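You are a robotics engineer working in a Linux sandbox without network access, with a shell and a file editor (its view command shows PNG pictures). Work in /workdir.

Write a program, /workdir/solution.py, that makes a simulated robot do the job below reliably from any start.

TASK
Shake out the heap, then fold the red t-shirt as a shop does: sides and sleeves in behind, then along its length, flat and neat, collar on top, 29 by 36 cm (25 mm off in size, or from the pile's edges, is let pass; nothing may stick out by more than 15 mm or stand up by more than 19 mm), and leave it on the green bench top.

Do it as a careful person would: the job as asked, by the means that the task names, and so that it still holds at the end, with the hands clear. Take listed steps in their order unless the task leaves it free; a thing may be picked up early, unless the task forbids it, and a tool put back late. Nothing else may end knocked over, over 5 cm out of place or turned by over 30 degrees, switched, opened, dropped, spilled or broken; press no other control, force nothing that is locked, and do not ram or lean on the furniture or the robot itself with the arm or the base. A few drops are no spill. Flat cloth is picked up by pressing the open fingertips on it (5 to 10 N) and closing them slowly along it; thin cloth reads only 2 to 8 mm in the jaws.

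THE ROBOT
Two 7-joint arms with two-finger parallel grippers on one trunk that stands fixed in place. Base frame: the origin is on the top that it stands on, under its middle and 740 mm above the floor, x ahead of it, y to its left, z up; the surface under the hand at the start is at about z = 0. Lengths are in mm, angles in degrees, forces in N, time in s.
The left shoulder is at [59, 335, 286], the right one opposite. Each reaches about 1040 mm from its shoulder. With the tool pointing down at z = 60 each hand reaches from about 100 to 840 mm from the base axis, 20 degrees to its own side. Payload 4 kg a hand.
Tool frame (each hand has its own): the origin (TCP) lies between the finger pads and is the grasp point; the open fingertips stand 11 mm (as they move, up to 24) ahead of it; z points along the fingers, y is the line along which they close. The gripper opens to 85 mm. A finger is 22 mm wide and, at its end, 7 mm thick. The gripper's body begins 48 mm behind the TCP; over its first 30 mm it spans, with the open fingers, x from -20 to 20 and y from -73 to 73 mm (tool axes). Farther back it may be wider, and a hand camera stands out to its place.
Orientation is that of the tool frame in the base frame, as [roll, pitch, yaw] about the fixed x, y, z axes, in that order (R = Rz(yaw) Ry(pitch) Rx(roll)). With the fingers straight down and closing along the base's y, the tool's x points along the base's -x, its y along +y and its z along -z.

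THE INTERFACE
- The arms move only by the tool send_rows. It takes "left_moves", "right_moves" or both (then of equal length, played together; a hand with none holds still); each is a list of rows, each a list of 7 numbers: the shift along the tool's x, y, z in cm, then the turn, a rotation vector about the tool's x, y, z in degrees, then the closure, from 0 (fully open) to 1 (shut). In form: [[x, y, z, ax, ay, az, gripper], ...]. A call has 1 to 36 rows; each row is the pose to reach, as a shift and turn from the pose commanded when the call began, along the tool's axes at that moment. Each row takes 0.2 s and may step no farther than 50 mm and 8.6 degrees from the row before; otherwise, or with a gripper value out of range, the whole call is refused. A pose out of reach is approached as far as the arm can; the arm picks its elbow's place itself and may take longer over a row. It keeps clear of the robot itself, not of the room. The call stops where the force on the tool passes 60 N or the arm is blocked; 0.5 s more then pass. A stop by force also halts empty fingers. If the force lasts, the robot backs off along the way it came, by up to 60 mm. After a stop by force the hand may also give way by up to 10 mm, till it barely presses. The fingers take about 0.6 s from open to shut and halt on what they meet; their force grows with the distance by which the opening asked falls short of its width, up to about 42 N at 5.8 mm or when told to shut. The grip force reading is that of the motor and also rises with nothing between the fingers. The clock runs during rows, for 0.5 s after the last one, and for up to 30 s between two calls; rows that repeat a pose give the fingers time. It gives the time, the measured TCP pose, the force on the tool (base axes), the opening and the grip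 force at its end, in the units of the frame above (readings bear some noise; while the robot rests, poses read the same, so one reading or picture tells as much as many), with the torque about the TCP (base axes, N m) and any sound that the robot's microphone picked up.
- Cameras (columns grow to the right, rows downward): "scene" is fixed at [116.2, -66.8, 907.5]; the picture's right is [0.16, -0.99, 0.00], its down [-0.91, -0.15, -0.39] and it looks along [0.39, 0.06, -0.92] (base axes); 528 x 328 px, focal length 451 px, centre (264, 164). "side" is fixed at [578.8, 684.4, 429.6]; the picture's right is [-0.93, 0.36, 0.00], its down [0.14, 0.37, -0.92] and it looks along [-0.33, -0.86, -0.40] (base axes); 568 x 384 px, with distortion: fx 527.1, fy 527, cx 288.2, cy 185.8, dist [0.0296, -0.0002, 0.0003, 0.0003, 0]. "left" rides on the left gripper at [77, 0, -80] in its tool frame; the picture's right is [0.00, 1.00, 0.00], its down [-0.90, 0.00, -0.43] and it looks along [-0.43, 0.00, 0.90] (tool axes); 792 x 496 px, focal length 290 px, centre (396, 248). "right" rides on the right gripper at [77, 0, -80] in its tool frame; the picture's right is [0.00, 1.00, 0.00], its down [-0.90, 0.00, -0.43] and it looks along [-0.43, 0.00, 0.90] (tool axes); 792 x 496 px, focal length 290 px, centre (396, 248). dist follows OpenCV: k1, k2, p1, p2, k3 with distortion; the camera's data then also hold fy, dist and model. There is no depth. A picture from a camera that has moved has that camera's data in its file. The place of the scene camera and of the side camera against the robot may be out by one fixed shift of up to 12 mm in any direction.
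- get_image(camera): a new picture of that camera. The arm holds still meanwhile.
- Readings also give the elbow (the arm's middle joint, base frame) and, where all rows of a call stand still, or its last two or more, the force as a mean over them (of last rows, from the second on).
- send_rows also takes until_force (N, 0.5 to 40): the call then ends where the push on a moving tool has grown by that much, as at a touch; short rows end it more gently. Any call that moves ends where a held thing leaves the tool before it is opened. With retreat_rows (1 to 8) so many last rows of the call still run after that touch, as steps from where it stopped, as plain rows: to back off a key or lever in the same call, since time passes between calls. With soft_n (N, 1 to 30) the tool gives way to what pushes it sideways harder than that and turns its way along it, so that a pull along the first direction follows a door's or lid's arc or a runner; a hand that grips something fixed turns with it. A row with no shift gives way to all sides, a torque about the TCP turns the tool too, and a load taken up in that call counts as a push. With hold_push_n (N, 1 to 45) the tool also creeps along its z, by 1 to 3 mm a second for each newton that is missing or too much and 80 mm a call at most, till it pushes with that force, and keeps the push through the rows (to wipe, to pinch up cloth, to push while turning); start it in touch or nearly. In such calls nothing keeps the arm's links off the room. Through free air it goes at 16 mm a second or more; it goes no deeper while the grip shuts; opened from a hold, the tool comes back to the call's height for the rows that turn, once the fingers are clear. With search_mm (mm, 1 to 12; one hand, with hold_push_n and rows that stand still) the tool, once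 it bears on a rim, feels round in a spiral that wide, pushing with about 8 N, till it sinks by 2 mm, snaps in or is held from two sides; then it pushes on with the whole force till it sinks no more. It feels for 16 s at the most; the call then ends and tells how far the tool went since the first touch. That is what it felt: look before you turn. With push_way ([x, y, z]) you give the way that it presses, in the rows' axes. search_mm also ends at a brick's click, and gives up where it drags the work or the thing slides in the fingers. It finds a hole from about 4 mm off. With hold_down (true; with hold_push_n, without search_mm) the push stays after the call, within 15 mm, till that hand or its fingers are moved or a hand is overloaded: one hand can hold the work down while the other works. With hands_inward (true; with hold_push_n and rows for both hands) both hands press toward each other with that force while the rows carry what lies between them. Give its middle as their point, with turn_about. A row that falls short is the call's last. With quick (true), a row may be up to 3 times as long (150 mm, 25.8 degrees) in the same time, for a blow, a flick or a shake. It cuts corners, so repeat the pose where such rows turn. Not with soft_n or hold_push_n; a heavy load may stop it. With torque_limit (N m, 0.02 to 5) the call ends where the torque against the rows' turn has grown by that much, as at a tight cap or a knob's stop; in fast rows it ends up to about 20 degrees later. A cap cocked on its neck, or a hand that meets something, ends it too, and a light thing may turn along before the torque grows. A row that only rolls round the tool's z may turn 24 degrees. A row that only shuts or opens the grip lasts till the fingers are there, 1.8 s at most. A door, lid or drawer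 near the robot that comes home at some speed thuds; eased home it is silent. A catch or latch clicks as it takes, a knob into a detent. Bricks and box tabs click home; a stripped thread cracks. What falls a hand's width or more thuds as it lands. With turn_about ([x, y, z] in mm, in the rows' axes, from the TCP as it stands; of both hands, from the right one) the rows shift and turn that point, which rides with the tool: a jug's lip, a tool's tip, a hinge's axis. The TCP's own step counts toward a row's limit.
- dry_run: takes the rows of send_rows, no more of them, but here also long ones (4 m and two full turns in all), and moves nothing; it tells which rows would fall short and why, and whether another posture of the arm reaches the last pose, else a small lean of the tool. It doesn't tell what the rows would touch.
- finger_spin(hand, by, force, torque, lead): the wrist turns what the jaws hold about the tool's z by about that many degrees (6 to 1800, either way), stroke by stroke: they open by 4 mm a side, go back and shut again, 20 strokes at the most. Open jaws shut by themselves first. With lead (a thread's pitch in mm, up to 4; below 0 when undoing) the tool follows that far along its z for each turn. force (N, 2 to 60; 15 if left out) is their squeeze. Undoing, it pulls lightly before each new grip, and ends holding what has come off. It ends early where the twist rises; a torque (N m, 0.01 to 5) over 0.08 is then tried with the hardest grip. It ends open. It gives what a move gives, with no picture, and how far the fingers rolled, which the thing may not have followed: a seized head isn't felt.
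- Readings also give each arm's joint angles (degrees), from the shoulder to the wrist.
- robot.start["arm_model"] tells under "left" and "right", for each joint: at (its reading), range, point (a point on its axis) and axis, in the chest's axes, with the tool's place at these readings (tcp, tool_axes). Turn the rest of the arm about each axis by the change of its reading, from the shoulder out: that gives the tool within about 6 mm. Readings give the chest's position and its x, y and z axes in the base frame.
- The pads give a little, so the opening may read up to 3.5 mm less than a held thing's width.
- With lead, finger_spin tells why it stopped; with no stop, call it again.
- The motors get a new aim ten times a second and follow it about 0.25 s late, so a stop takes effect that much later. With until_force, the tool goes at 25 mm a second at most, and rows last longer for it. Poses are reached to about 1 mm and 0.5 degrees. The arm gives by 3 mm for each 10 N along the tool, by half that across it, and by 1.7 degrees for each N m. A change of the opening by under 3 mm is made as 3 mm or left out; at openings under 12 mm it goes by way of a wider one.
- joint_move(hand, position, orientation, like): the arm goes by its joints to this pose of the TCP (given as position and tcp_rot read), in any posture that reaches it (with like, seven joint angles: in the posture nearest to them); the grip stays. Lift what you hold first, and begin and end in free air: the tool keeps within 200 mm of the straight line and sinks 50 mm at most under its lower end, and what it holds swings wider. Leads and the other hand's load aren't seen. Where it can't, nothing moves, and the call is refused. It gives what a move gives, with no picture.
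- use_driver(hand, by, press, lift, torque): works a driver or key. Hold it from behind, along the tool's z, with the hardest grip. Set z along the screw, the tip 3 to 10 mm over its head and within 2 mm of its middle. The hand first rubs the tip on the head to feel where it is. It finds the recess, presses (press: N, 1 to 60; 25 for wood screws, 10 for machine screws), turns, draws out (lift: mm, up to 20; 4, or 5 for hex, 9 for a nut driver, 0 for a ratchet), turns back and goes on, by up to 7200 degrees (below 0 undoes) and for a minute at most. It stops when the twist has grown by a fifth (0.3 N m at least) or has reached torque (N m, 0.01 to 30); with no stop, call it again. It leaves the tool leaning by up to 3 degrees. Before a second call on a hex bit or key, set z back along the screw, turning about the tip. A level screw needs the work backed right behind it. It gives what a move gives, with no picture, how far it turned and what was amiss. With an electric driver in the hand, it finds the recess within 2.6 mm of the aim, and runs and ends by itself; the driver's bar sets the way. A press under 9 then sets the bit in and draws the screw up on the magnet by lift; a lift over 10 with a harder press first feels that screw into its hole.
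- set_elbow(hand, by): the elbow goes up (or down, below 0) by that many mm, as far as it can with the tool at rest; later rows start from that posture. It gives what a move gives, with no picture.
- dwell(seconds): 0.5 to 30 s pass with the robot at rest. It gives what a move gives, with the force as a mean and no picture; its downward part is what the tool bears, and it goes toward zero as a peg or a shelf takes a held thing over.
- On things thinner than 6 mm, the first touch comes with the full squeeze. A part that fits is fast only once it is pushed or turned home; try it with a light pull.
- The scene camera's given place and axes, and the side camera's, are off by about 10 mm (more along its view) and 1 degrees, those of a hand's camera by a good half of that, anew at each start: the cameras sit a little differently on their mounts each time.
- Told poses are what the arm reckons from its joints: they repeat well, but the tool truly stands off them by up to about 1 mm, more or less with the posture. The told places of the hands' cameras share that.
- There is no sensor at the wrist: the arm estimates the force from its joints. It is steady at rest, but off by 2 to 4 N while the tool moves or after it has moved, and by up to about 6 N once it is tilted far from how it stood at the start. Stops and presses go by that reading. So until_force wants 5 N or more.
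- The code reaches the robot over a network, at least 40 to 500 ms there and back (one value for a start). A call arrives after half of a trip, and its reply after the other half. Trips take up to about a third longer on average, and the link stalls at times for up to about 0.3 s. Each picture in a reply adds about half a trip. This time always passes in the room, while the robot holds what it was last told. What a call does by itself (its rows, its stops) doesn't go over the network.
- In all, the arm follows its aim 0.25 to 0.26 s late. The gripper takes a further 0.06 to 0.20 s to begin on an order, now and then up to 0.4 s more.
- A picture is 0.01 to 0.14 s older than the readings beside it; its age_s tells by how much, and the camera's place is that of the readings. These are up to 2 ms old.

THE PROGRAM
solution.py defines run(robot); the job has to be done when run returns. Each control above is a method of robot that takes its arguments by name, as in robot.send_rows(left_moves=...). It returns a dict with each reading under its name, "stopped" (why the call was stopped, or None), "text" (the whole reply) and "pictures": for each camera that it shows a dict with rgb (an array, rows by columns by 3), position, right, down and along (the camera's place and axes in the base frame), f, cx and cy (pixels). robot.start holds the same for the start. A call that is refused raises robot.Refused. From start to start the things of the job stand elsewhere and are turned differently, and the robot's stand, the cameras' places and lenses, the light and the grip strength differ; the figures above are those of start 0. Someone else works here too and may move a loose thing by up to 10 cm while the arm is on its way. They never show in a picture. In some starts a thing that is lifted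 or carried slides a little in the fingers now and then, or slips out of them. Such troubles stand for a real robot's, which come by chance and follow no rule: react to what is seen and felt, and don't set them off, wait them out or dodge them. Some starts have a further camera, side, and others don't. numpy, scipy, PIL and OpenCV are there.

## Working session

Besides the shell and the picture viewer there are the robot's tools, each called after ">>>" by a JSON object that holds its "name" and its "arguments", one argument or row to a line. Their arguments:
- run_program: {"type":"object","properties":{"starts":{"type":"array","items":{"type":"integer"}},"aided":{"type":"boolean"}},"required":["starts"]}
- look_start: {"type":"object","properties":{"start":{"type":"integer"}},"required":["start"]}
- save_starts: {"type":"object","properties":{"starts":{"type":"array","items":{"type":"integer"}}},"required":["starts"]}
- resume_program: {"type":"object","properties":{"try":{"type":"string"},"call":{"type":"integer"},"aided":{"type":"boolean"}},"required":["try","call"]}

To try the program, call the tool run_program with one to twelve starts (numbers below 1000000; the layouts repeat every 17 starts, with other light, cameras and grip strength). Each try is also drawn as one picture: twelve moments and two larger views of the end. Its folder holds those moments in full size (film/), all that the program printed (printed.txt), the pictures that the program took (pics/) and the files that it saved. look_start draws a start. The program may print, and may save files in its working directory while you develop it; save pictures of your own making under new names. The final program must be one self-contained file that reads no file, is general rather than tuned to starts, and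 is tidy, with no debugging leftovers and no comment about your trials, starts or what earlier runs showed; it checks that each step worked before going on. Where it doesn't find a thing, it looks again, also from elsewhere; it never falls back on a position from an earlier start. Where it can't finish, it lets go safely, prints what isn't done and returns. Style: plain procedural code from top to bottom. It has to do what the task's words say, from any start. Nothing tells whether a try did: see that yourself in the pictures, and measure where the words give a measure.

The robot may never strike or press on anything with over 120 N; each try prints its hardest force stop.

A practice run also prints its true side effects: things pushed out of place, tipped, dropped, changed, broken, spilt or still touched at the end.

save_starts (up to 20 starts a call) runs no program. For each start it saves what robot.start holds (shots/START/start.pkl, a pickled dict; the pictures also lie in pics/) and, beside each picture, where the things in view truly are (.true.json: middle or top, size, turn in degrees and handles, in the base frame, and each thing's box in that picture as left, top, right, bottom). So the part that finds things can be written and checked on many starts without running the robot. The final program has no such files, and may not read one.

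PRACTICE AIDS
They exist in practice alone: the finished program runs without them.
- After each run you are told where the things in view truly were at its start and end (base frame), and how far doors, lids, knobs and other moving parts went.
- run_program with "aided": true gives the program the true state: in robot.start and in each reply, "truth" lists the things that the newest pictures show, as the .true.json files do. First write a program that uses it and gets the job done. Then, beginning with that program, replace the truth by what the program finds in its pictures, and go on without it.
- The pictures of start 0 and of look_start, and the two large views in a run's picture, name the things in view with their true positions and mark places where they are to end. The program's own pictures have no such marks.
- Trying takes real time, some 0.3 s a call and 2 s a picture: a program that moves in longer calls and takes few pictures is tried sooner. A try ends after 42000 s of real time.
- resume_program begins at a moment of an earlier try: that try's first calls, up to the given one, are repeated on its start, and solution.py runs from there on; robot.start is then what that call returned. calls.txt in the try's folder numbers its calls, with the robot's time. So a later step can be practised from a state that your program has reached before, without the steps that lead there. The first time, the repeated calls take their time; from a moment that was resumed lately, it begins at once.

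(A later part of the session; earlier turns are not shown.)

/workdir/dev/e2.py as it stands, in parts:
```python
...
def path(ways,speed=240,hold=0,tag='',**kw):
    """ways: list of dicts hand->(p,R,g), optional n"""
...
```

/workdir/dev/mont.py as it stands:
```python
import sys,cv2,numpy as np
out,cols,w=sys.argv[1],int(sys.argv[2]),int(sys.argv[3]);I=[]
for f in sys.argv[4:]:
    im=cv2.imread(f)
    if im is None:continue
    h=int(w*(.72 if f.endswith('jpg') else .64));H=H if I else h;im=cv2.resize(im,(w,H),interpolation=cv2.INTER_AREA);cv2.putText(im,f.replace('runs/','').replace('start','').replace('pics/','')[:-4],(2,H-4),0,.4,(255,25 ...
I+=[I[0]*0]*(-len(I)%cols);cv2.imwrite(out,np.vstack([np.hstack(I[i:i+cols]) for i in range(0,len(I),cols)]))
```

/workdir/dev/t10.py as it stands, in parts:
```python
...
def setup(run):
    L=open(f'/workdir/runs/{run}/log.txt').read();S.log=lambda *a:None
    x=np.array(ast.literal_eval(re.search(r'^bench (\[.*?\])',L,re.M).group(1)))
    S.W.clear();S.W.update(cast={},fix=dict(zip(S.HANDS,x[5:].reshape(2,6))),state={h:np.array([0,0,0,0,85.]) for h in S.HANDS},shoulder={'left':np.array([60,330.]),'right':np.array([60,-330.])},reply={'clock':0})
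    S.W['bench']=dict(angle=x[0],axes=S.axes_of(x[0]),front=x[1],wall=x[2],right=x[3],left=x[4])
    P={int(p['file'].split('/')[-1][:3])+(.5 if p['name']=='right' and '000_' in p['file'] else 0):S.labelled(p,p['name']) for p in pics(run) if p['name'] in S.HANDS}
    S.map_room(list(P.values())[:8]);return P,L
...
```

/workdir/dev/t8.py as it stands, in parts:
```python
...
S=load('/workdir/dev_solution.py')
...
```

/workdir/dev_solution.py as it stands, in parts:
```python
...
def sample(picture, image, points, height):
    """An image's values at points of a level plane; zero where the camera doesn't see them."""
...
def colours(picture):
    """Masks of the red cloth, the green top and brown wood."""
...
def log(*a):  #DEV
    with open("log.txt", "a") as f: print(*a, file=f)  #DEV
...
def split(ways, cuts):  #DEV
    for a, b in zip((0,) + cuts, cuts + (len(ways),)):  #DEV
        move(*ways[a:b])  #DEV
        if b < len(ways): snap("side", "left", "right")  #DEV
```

View /workdir/runs/013_start22/film.png

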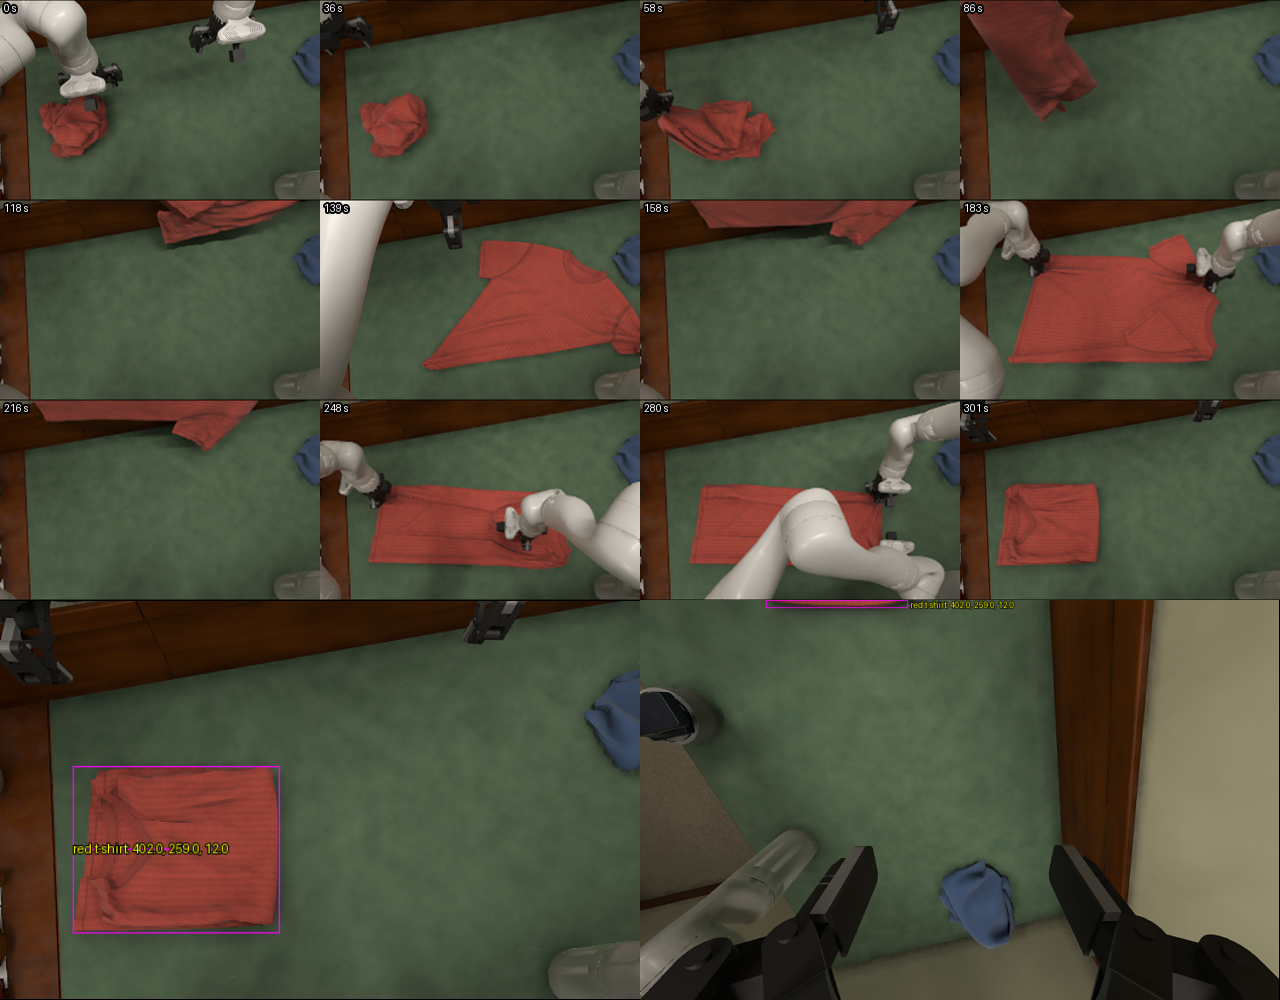

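View /workdir/runs/013_start23/film.png

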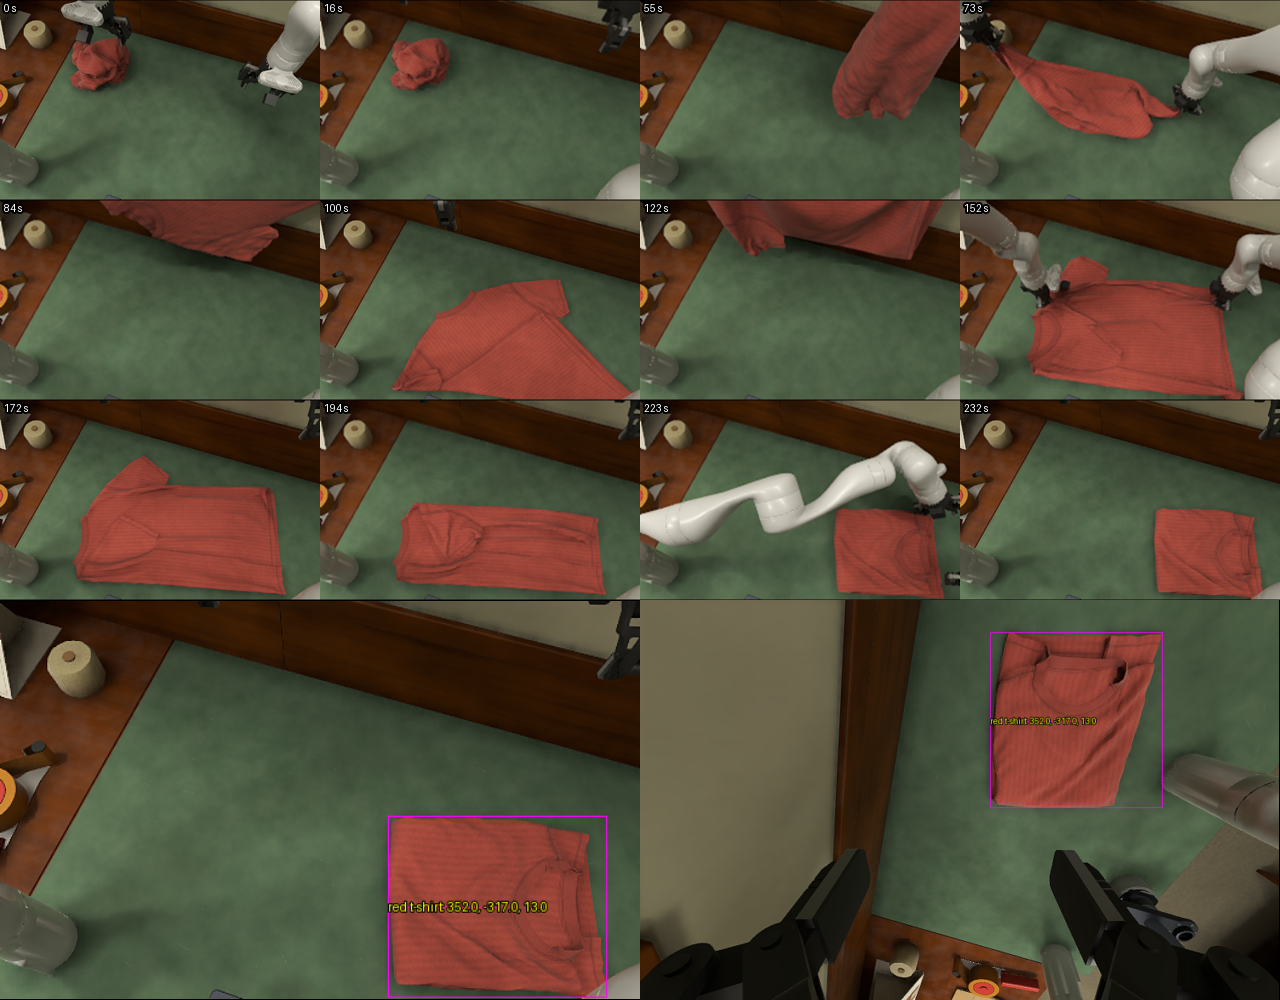

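```bash
cd /workdir; for s in 22 23; do grep TS runs/013_start$s/log.txt | tail -1; ls runs/013_start$s/pics | grep png | tail -22 | tr '\n' ' '; done; cp runs/013_start22/log.txt /tmp/l22
```

```text
    TS {'name': 'red t-shirt', 'centre': [402.0, 259.0, 12.0], 'corners': [[243.0, 139.0, 12.0], [506.0, 98.0, 18.0], [577.0, 409.0, 2.0], [297.0, 469.0, 14.0]], 'top_z': 47.0, 'own_corners': [[369.0, 456.0, 4.0], [518.0, 412.0, 13.0], [378.0, 248.0, 6.0], [455.0, 279.0, 10.0]], 'lies_open': 0.29, 'neck': [443.0, 406.0, 6.0]}
119_side.png 120_left.png 121_right.png 126_left.png 127_right.png 128_side.png 130_scene.png 132_right.png 133_left.png 137_left.png 138_right.png 139_side.png 141_side.png 142_left.png 143_right.png 145_side.png 146_left.png 147_right.png 152_left.png 153_right.png 154_side.png 155_scene.png     TS {'name': 'red t-shirt', 'centre': [352.0, -317.0, 13.0], 'corners': [[173.0, -225.0, 19.0], [259.0, -541.0, 9.0], [520.0, -476.0, 2.0], [440.0, -148.0, 15.0]], 'top_z': 49.0, 'own_corners': [[444.0, -473.0, 21.0], [327.0, -516.0, 7.0], [422.0, -344.0, 23.0], [326.0, -293.0, 5.0]], 'lies_open': 0.28, 'neck': [385.0, -471.0, 18.0]}
096_side.png 097_left.png 098_right.png 104_left.png 105_right.png 106_side.png 107_scene.png 109_right.png 110_left.png 114_left.png 115_right.png 116_side.png 118_side.png 119_left.png 120_right.png 122_side.png 123_left.png 124_right.png 130_left.png 131_right.png 132_side.png 133_scene.png 
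```

```bash
cd /workdir; grep -E '^    T |TS|^#|=====' runs/013_start23/log.txt | tail -42 | cut -c1-230 | sed "s/'name.*'top_z'/top_z/"; python3 - <<'E'
import cv2,numpy as np
fs=['013_start22/pics/128_side','013_start22/pics/139_side','013_start22/pics/141_side','013_start22/pics/154_side','013_start23/pics/106_side','013_start23/pics/116_side','013_start23/pics/118_side','013_start23/pics/132_side']
I=[cv2.resize(cv2.imread(f'runs/{f}.png'),(800,540),interpolation=cv2.INTER_CUBIC) for f in fs]
cv2.imwrite('v/a.png',np.vstack([np.hstack([I[i],I[i+4]]) for i in range(4)]))
E
```

```text
#pinch:932 rows 12 clock 151.6 dt 9.9 real 282 miss 3  
    T [[251, -479, 13], [572, -342, 2], [550, 214, 1], [291, 66, 9]] [209, 224, 2] 0.75 33.0
#carry:817 rows 14 clock 155.0 dt 3.4 real 101 miss 1  
    T [[653, -368, 232], [664, -356, 536], [577, 183, 392], [522, 121, 124]] [518, 268, 459] 0.15 605.0
#carry:817 rows 10 clock 158.1 dt 3.1 real 76 miss 1 {'quick': True} 
    T [[655, -368, 231], [664, -358, 535], [575, 184, 391], [507, 123, 122]] [525, 267, 459] 0.14 604.0
#hang_by_side:1124 rows 32 clock 165.3 dt 7.2 real 165 miss 2  
    T [[599, -395, 3], [311, -459, 6], [313, 110, 8], [566, 125, 1]] [215, 198, 2] 0.74 29.0
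#travel:828 rows 11 clock 168.4 dt 3.1 real 8 miss 1  
    T [[599, -395, 3], [311, -459, 6], [313, 110, 8], [566, 125, 1]] [215, 198, 2] 0.74 29.0
    TS {top_z: 29.0, 'own_corners': [[599.0, -395.0, 3.0], [311.0, -459.0,
===== 0 171.2
#reach_for:898 rows 8 clock 175.4 dt 7.0 real 21 miss 1  
    T [[599, -395, 3], [311, -459, 6], [313, 110, 8], [566, 125, 1]] [215, 198, 2] 0.74 29.0
#pinch:932 rows 12 clock 179.7 dt 4.3 real 73 miss 1  
    T [[580, -397, 27], [312, -459, 6], [313, 110, 9], [562, 122, 23]] [215, 198, 2] 0.73 53.0
#split:1420 rows 14 clock 183.2 dt 3.5 real 92 miss 1  
    T [[457, -428, 19], [311, -459, 7], [312, 108, 7], [240, 39, 19]] [215, 198, 2] 0.52 45.0
#split:1420 rows 4 clock 185.5 dt 2.3 real 70 miss 1  
    T [[454, -426, 25], [311, -460, 7], [313, 108, 7], [234, 33, 28]] [215, 198, 2] 0.53 37.0
#split:1420 rows 6 clock 189.0 dt 3.5 real 87 miss 1  
    T [[421, -421, 23], [311, -460, 6], [307, 105, 7], [204, 34, 21]] [212, 197, 2] 0.53 37.0
#travel:828 rows 10 clock 192.7 dt 3.7 real 10 miss 1  
    T [[421, -421, 23], [311, -460, 6], [307, 105, 7], [204, 34, 21]] [212, 197, 2] 0.53 37.0
    TS {top_z: 37.0, 'own_corners': [[421.0, -421.0, 23.0], [311.0, -460.
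===== 1 195.8
#reach_for:898 rows 15 clock 201.4 dt 8.7 real 30 miss 3  
    T [[421, -421, 23], [311, -460, 6], [307, 105, 7], [204, 34, 21]] [212, 197, 2] 0.53 37.0
#pinch:932 rows 12 clock 210.4 dt 9.0 real 242 miss 2  
    T [[421, -421, 23], [311, -459, 6], [307, 108, 8], [206, 38, 21]] [217, 179, 15] 0.52 43.0
#carry:817 rows 13 clock 213.9 dt 3.5 real 140 miss 3  
    T [[423, -421, 22], [311, -460, 6], [404, -262, 26], [307, -218, 5]] [344, -308, 89] 0.3 115.0
#split:1420 rows 5 clock 217.4 dt 3.5 real 116 miss 3  
    T [[446, -473, 24], [328, -516, 7], [422, -346, 22], [326, -294, 5]] [369, -413, 30] 0.28 51.0
#split:1420 rows 4 clock 220.5 dt 3.1 real 102 miss 4  
    T [[443, -471, 25], [326, -515, 7], [422, -344, 23], [326, -293, 5]] [369, -415, 28] 0.28 49.0
#split:1420 rows 5 clock 223.0 dt 2.5 real 70 miss 3  
    T [[444, -473, 21], [327, -516, 7], [422, -344, 23], [326, -293, 5]] [385, -471, 18] 0.28 49.0
#travel:828 rows 15 clock 227.6 dt 4.6 real 19 miss 2  
    T [[444, -473, 21], [327, -516, 7], [422, -344, 23], [326, -293, 5]] [385, -471, 18] 0.28 49.0
    TS {top_z: 49.0, 'own_corners': [[444.0, -473.0, 21.0], [327.0, -
===== 2 231.1
```

View /workdir/v/a.png

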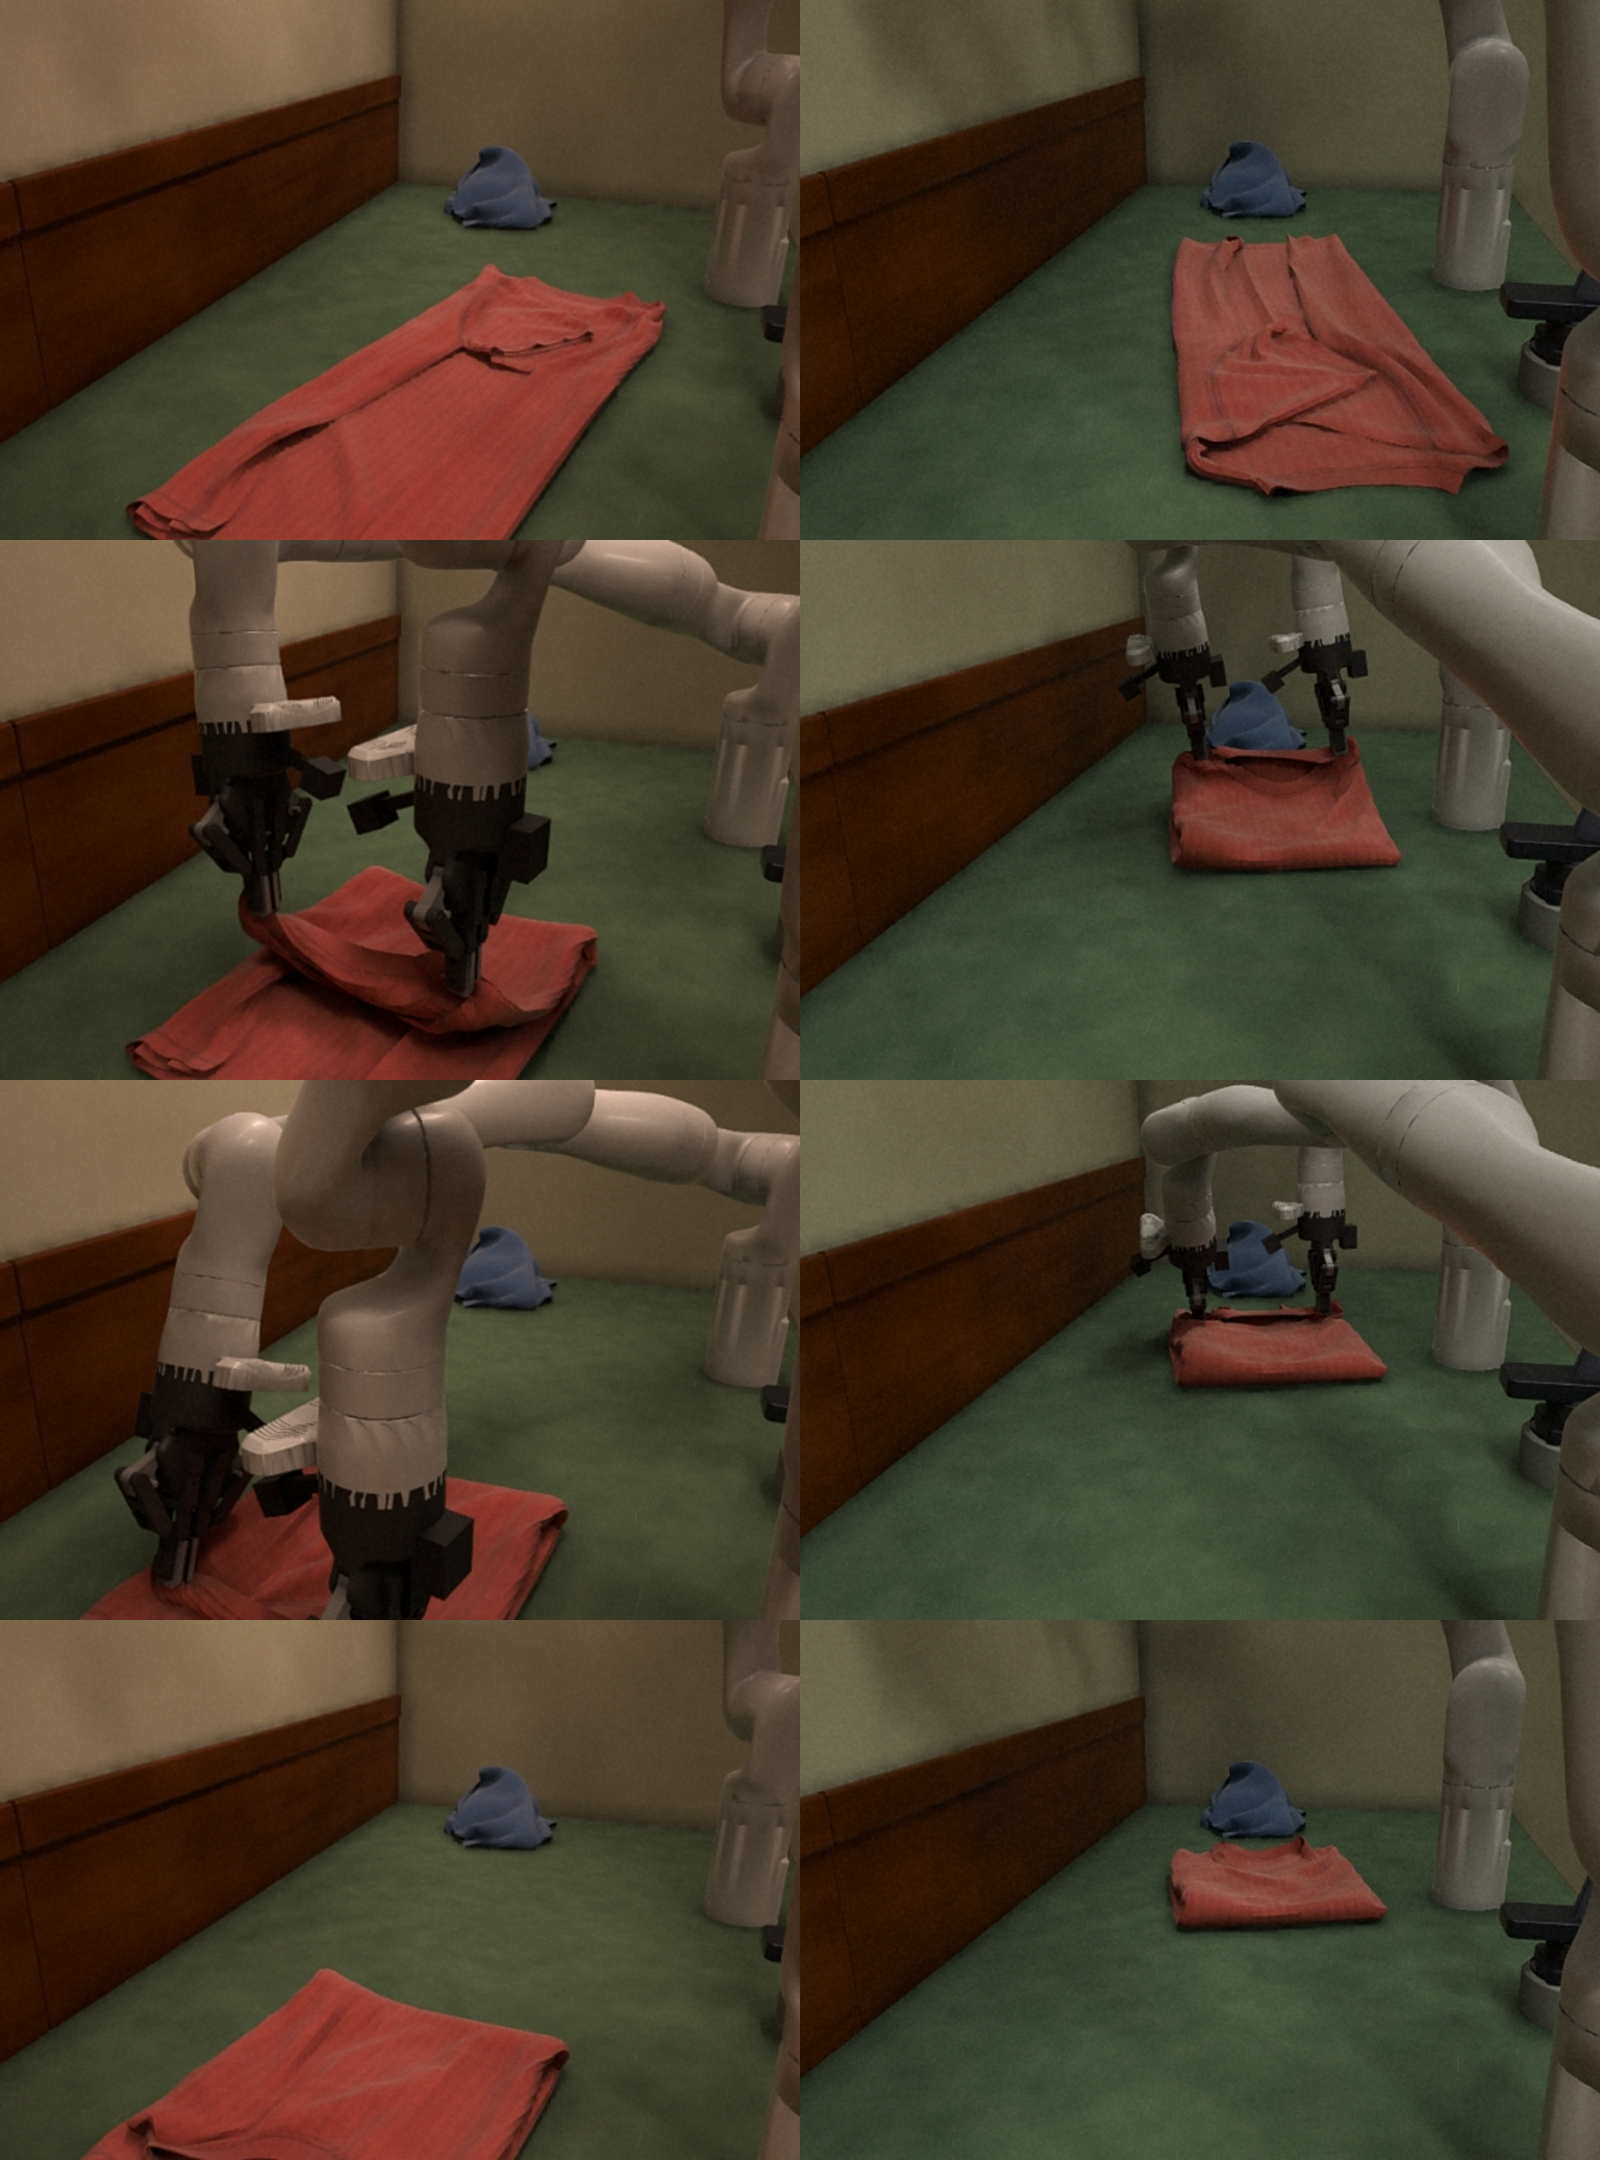

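```bash
cd /workdir; cat dev/t8.py | head -30 | cut -c1-250; cat dev/t10.py | cut -c1-250; grep -E '^    T |^#|=====' runs/013_start22/log.txt | tail -28 | cut -c1-150
```

```text
import sys,glob,json,numpy as np,cv2,pickle
sys.path.insert(0,'/workdir/dev')
from mock import load
S=load('/workdir/dev_solution.py')
def pics(run):
    out=[]
    for f in sorted(glob.glob(f'/workdir/runs/{run}/pics/*.png')):
        n=f[:-4].split('_')[-1]
        d=json.load(open(f[:-4]+'.json'));d={k:(np.array(v) if isinstance(v,list) else v) for k,v in d.items()}
        d['rgb']=cv2.imread(f)[:,:,::-1].copy();d['name']=n;d['file']=f;out.append(d)
    return out
if __name__=='__main__':
    ims=[]
    for run in sys.argv[1:]:
        S.W.update(cast={},fix={})
        P=[p for p in pics(run) if p['name'] in S.HANDS][:8]
        for p in P:
            c,g,w=S.colours(p);im=p['rgb'].copy();m=cv2.morphologyEx(g.astype(np.uint8),cv2.MORPH_GRADIENT,np.ones((3,3)))>0;im[m]=255,255,0
            ims.append(cv2.resize(im,(396,248),interpolation=cv2.INTER_AREA))
        print(run,S.W['cast'])
    cv2.imwrite('/workdir/v/a.png',np.vstack([np.hstack(ims[i:i+4]) for i in range(0,len(ims),4)])[:,:,::-1])
import sys,re; sys.path.insert(0,'/workdir/dev')
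from t8 import *
import ast
def setup(run):
    L=open(f'/workdir/runs/{run}/log.txt').read();S.log=lambda *a:None
    x=np.array(ast.literal_eval(re.search(r'^bench (\[.*?\])',L,re.M).group(1)))
    S.W.clear();S.W.update(cast={},fix=dict(zip(S.HANDS,x[5:].reshape(2,6))),state={h:np.array([0,0,0,0,85.]) for h in S.HANDS},shoulder={'left':np.array([60,330.]),'right':np.array([60,-330.])},reply={'clock':0})
    S.W['bench']=dict(angle=x[0],axes=S.axes_of(x[0]),front=x[1],wall=x[2],right=x[3],left=x[4])
    P={int(p['file'].split('/')[-1][:3])+(.5 if p['name']=='right' and '000_' in p['file'] else 0):S.labelled(p,p['name']) for p in pics(run) if p['name'] in S.HANDS}
    S.map_room(list(P.values())[:8]);return P,L
def hires(p,x0=100,x1=740,y0=-620,y1=300,s=1):
    X,Y=np.meshgrid(np.arange(x1,x0,-s),np.arange(y1,y0,-s),indexing='ij')
    return S.sample(p,np.ascontiguousarray(p['rgb']),np.dstack([X,Y]).astype(np.float32),2.)
if __name__=='__main__':
    ims=[]
    for a in sys.argv[1:]:
        run,*ks=a.split(':');P,L=setup(run)
        for k in ks:
            im=np.ascontiguousarray(np.uint8(np.clip(hires(P[int(k)])*1.4,0,255)))
            for x in range(100,800,100):
                cv2.putText(im,str(x),(0,740-x),0,.35,(255,255,255))
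                for y in range(-600,300,100):cv2.circle(im,(300-y,740-x),1,(255,255,255));cv2.putText(im,str(y),(300-y,10),0,.35,(255,255,255))
            ims.append(im)
    ims+=[ims[0]*0]*(len(ims)%2)
    cv2.imwrite('/workdir/v/a.png',np.vstack([np.hstack(ims[i:i+2]) for i in range(0,len(ims),2)])[:,:,::-1])
#reach_for:898 rows 8 clock 238.2 dt 8.1 real 35 miss 1  
    T [[370, 413, 3], [639, 338, 2], [641, -202, 1], [358, -141, 6]] [282, -250, 2] 0.75 28.0
#pinch:932 rows 12 clock 243.6 dt 5.4 real 237 miss 1  
    T [[372, 412, 4], [620, 330, 10], [623, -198, 19], [358, -141, 6]] [282, -250, 2] 0.74 37.0
#split:1420 rows 15 clock 248.1 dt 4.5 real 249 miss 1  
    T [[371, 412, 3], [518, 358, 5], [285, -115, 21], [353, -140, 5]] [280, -249, 2] 0.53 34.0
#split:1420 rows 4 clock 251.1 dt 3.0 real 169 miss 1  
    T [[371, 412, 3], [525, 354, 7], [286, -112, 28], [355, -140, 5]] [280, -249, 2] 0.53 31.0
#split:1420 rows 6 clock 254.5 dt 3.4 real 154 miss 1  
    T [[371, 412, 3], [508, 361, 13], [252, -112, 21], [355, -141, 5]] [280, -249, 2] 0.53 30.0
#travel:828 rows 10 clock 257.7 dt 3.2 real 13 miss 1  
    T [[371, 412, 3], [508, 361, 13], [252, -112, 21], [355, -141, 5]] [280, -249, 2] 0.53 30.0
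===== 1 260.3
#reach_for:898 rows 15 clock 274.5 dt 16.8 real 68 miss 2  
    T [[371, 412, 3], [508, 361, 13], [252, -112, 21], [355, -141, 5]] [280, -249, 2] 0.53 30.0
#pinch:932 rows 12 clock 280.1 dt 5.6 real 176 miss 2  
    T [[367, 410, 3], [509, 360, 13], [252, -113, 20], [355, -142, 5]] [291, -237, 14] 0.52 39.0
#carry:817 rows 13 clock 284.0 dt 3.9 real 149 miss 3  
    T [[367, 410, 3], [510, 360, 13], [358, 181, 6], [438, 200, 15]] [412, 254, 79] 0.3 102.0
#split:1420 rows 5 clock 287.1 dt 3.1 real 129 miss 4  
    T [[369, 455, 4], [520, 413, 12], [378, 249, 6], [456, 280, 9]] [436, 358, 27] 0.28 51.0
#split:1420 rows 4 clock 290.0 dt 2.9 real 123 miss 3  
    T [[369, 456, 4], [518, 411, 13], [378, 248, 5], [455, 278, 9]] [434, 357, 26] 0.28 48.0
#split:1420 rows 5 clock 293.2 dt 3.2 real 116 miss 2  
    T [[369, 456, 4], [518, 412, 13], [378, 248, 6], [455, 279, 10]] [443, 406, 6] 0.29 47.0
#travel:828 rows 15 clock 297.0 dt 3.8 real 17 miss 0  
    T [[369, 456, 4], [518, 412, 13], [378, 248, 6], [455, 279, 10]] [443, 406, 6] 0.29 47.0
===== 2 298.6
```

```bash
cd /workdir; cat > dev/hm.py <<'E'
import sys; sys.path.insert(0,'/workdir/dev')
from t10 import *
def hmap(a,b,c,R=260,s=2.):
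    X,Y=np.meshgrid(np.arange(c[0]+R,c[0]-R,-s),np.arange(c[1]+R,c[1]-R,-s),indexing='ij');G=np.dstack([X,Y]).astype(np.float32)
    def feat(p):
        g=np.log(p['rgb'].astype(np.float32).sum(2)+20);return cv2.GaussianBlur(g,(0,0),.9)-cv2.GaussianBlur(g,(0,0),4)
    fa,fb=feat(a),feat(b);B=lambda x,k=4:cv2.GaussianBlur(x,(0,0),k)
    def ncc(A,Bb):return B(A*Bb)/np.sqrt(B(A*A)*B(Bb*Bb)+1e-10)
    A=S.sample(a,fa,G,0.);gr=S.sample(a,S.colours(a)[1].astype(np.float32),G,0.)*S.sample(b,S.colours(b)[1].astype(np.float32),G,0.);gr=cv2.erode(gr,np.ones((15,15)))>.9
    best=max(((( A*S.sample(b,fb,G+np.float32([i,j]),0.))[gr].mean(),i,j) for i in range(-8,9) for j in range(-8,9)));o=np.float32(best[1:]);print(best)
    Z=np.arange(0,60,1.5);C=np.array([ncc(S.sample(a,fa,G,z),S.sample(b,fb,G+o,z)) for z in Z])
    # semi-global smoothing
    D=1-C;T=np.zeros_like(D)
    for ax in(1,2):
        for sg in(1,-1):
            V=np.moveaxis(D,ax,0)[::sg];L=V.copy()
            for i in range(1,len(V)):
                p=L[i-1];m=p.min(0);n=np.minimum(np.vstack([p[1:],p[-1:]]),np.vstack([p[:1],p[:-1]]))+.25;L[i]=V[i]+np.minimum(np.minimum(p,n),m+3)-m
            T+=np.moveaxis(L[::sg],0,ax)
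    H=Z[T.argmin(0)];red=(S.sample(a,S.colours(a)[0].astype(np.float32),G,8.)>.5)&(S.sample(b,S.colours(b)[0].astype(np.float32),G+o,8.)>.5)
    print('height pct',np.percentile(H[red],[5,25,50,75,90,98]))
    im=cv2.applyColorMap(np.uint8(H*5).clip(0,255),cv2.COLORMAP_TURBO);im[~red]//=4;im=cv2.resize(im,(520,520),interpolation=0)
    for i in range(20,260,20):
        for j in range(20,260,20):
            if red[i,j]:cv2.putText(im,f'{H[i,j]:.0f}',(2*j-6,2*i+4),0,.38,(0,0,0))
    return np.hstack([cv2.resize(np.uint8(np.clip(S.sample(p,np.ascontiguousarray(p['rgb']),G,22.)*1.5,0,255))[:,:,::-1],(520,520),interpolation=cv2.INTER_CUBIC) for p in(a,b)]+[im])
if __name__=='__main__':
    out=[]
    for a in sys.argv[1:]:
        run,i,j,x,y=a.split(':');P,L=setup(run);out.append(hmap(P[int(i)],P[int(j)],(int(x),int(y))))
    cv2.imwrite('/workdir/v/a.png',np.vstack(out))
E
python3 dev/hm.py 013_start22:152:153:402:270 013_start23:130:131:352:-340 013_start23:104:105:320:20
```

```text
(np.float32(5.5375745e-05), 0, 1)
height pct [15.  15.  16.5 18.  20.4 21. ]
(np.float32(4.9437283e-05), 1, 0)Traceback (most recent call last):
  File "/workdir/dev/hm.py", line 30, in <module>
    run,i,j,x,y=a.split(':');P,L=setup(run);out.append(hmap(P[int(i)],P[int(j)],(int(x),int(y))))
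                                                       ~~~~^^^^^^^^^^^^^^^^^^^^^^^^^^^^^^^^^^^^^
  File "/workdir/dev/hm.py", line 21, in hmap
    print('height pct',np.percentile(H[red],[5,25,50,75,90,98]))
                       ~~~~~~~~~~~~~^^^^^^^^^^^^^^^^^^^^^^^^^^^
    return _quantile_unchecked(
        a, q, axis, out, overwrite_input, method, keepdims, weights)
    return _ureduce(a,
                    func=_quantile_ureduce_func,
    ...<5 lines>...
                    overwrite_input=overwrite_input,
                    method=method)
    r = func(a, **kwargs)
    result = _quantile(arr,
                       quantiles=q,
    ...<2 lines>...
                       out=out,
                       weights=wgt)
    slices_having_nans = np.isnan(arr[-1, ...])
                                  ~~~^^^^^^^^^
IndexError: index -1 is out of bounds for axis 0 with size 0
```

View /workdir/v/a.png

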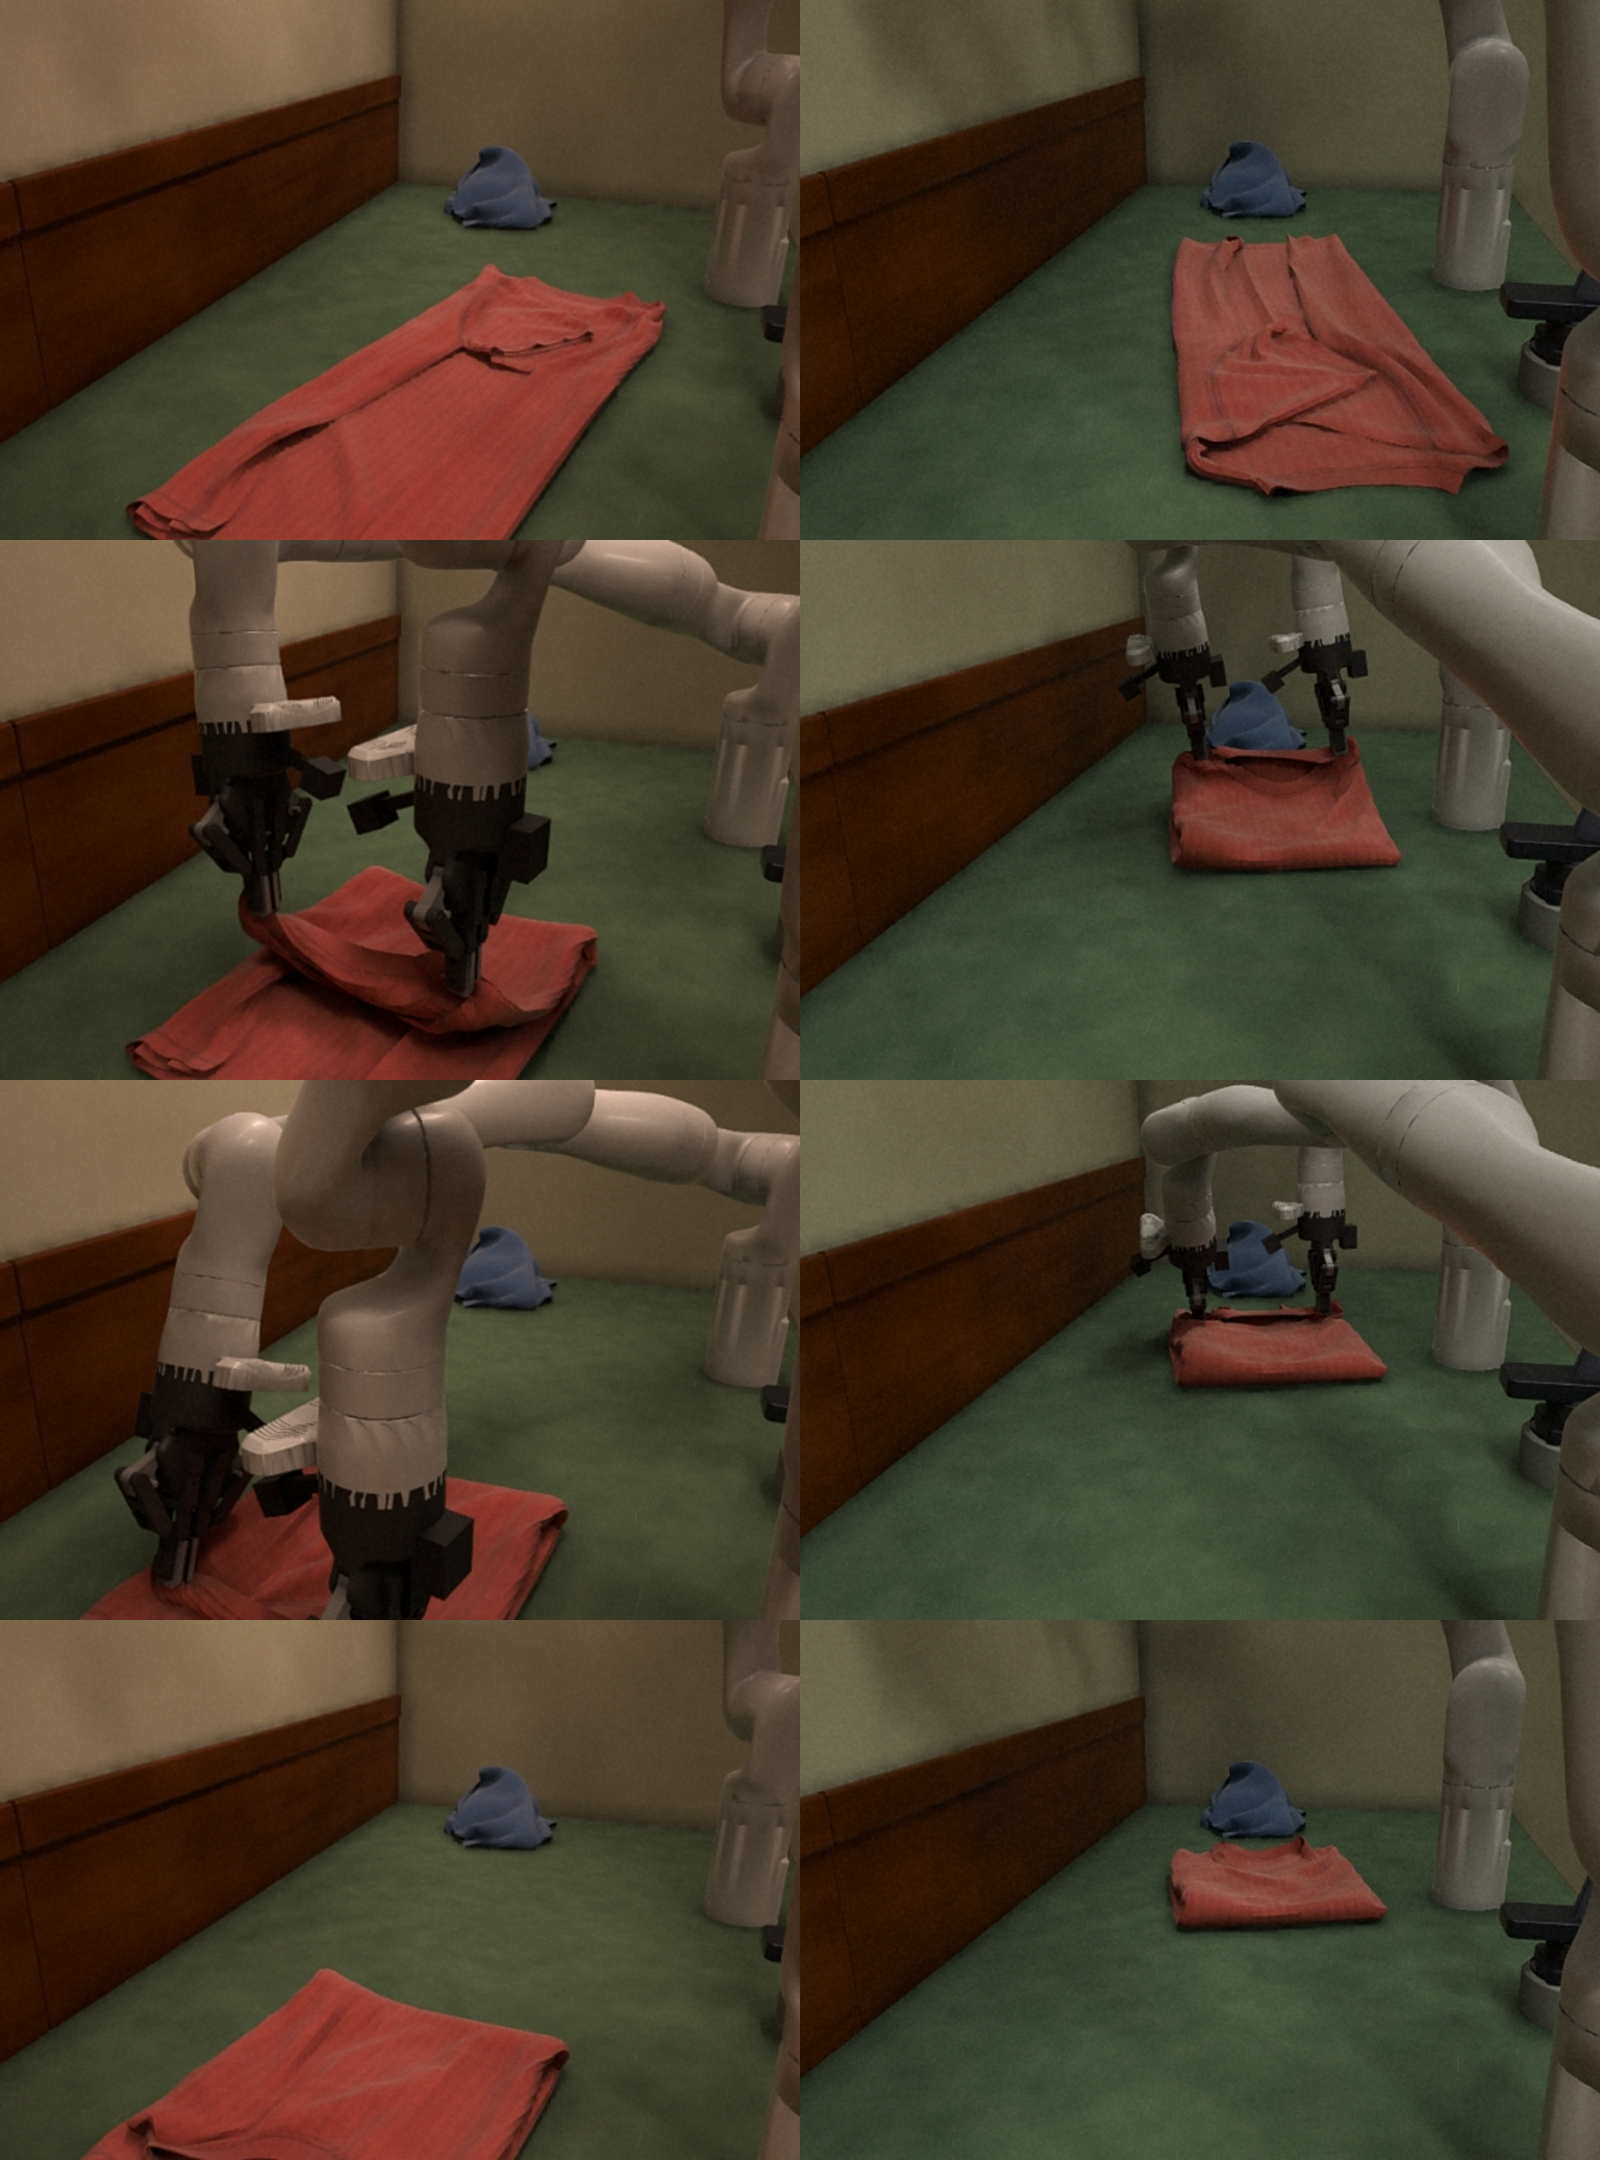

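```bash
cd /workdir; python3 dev/mont.py v/a.png 2 792 runs/013_start22/pics/15{2_left,3_right}.png runs/013_start23/pics/13{0_left,1_right}.png
```

```text
(no output)
```

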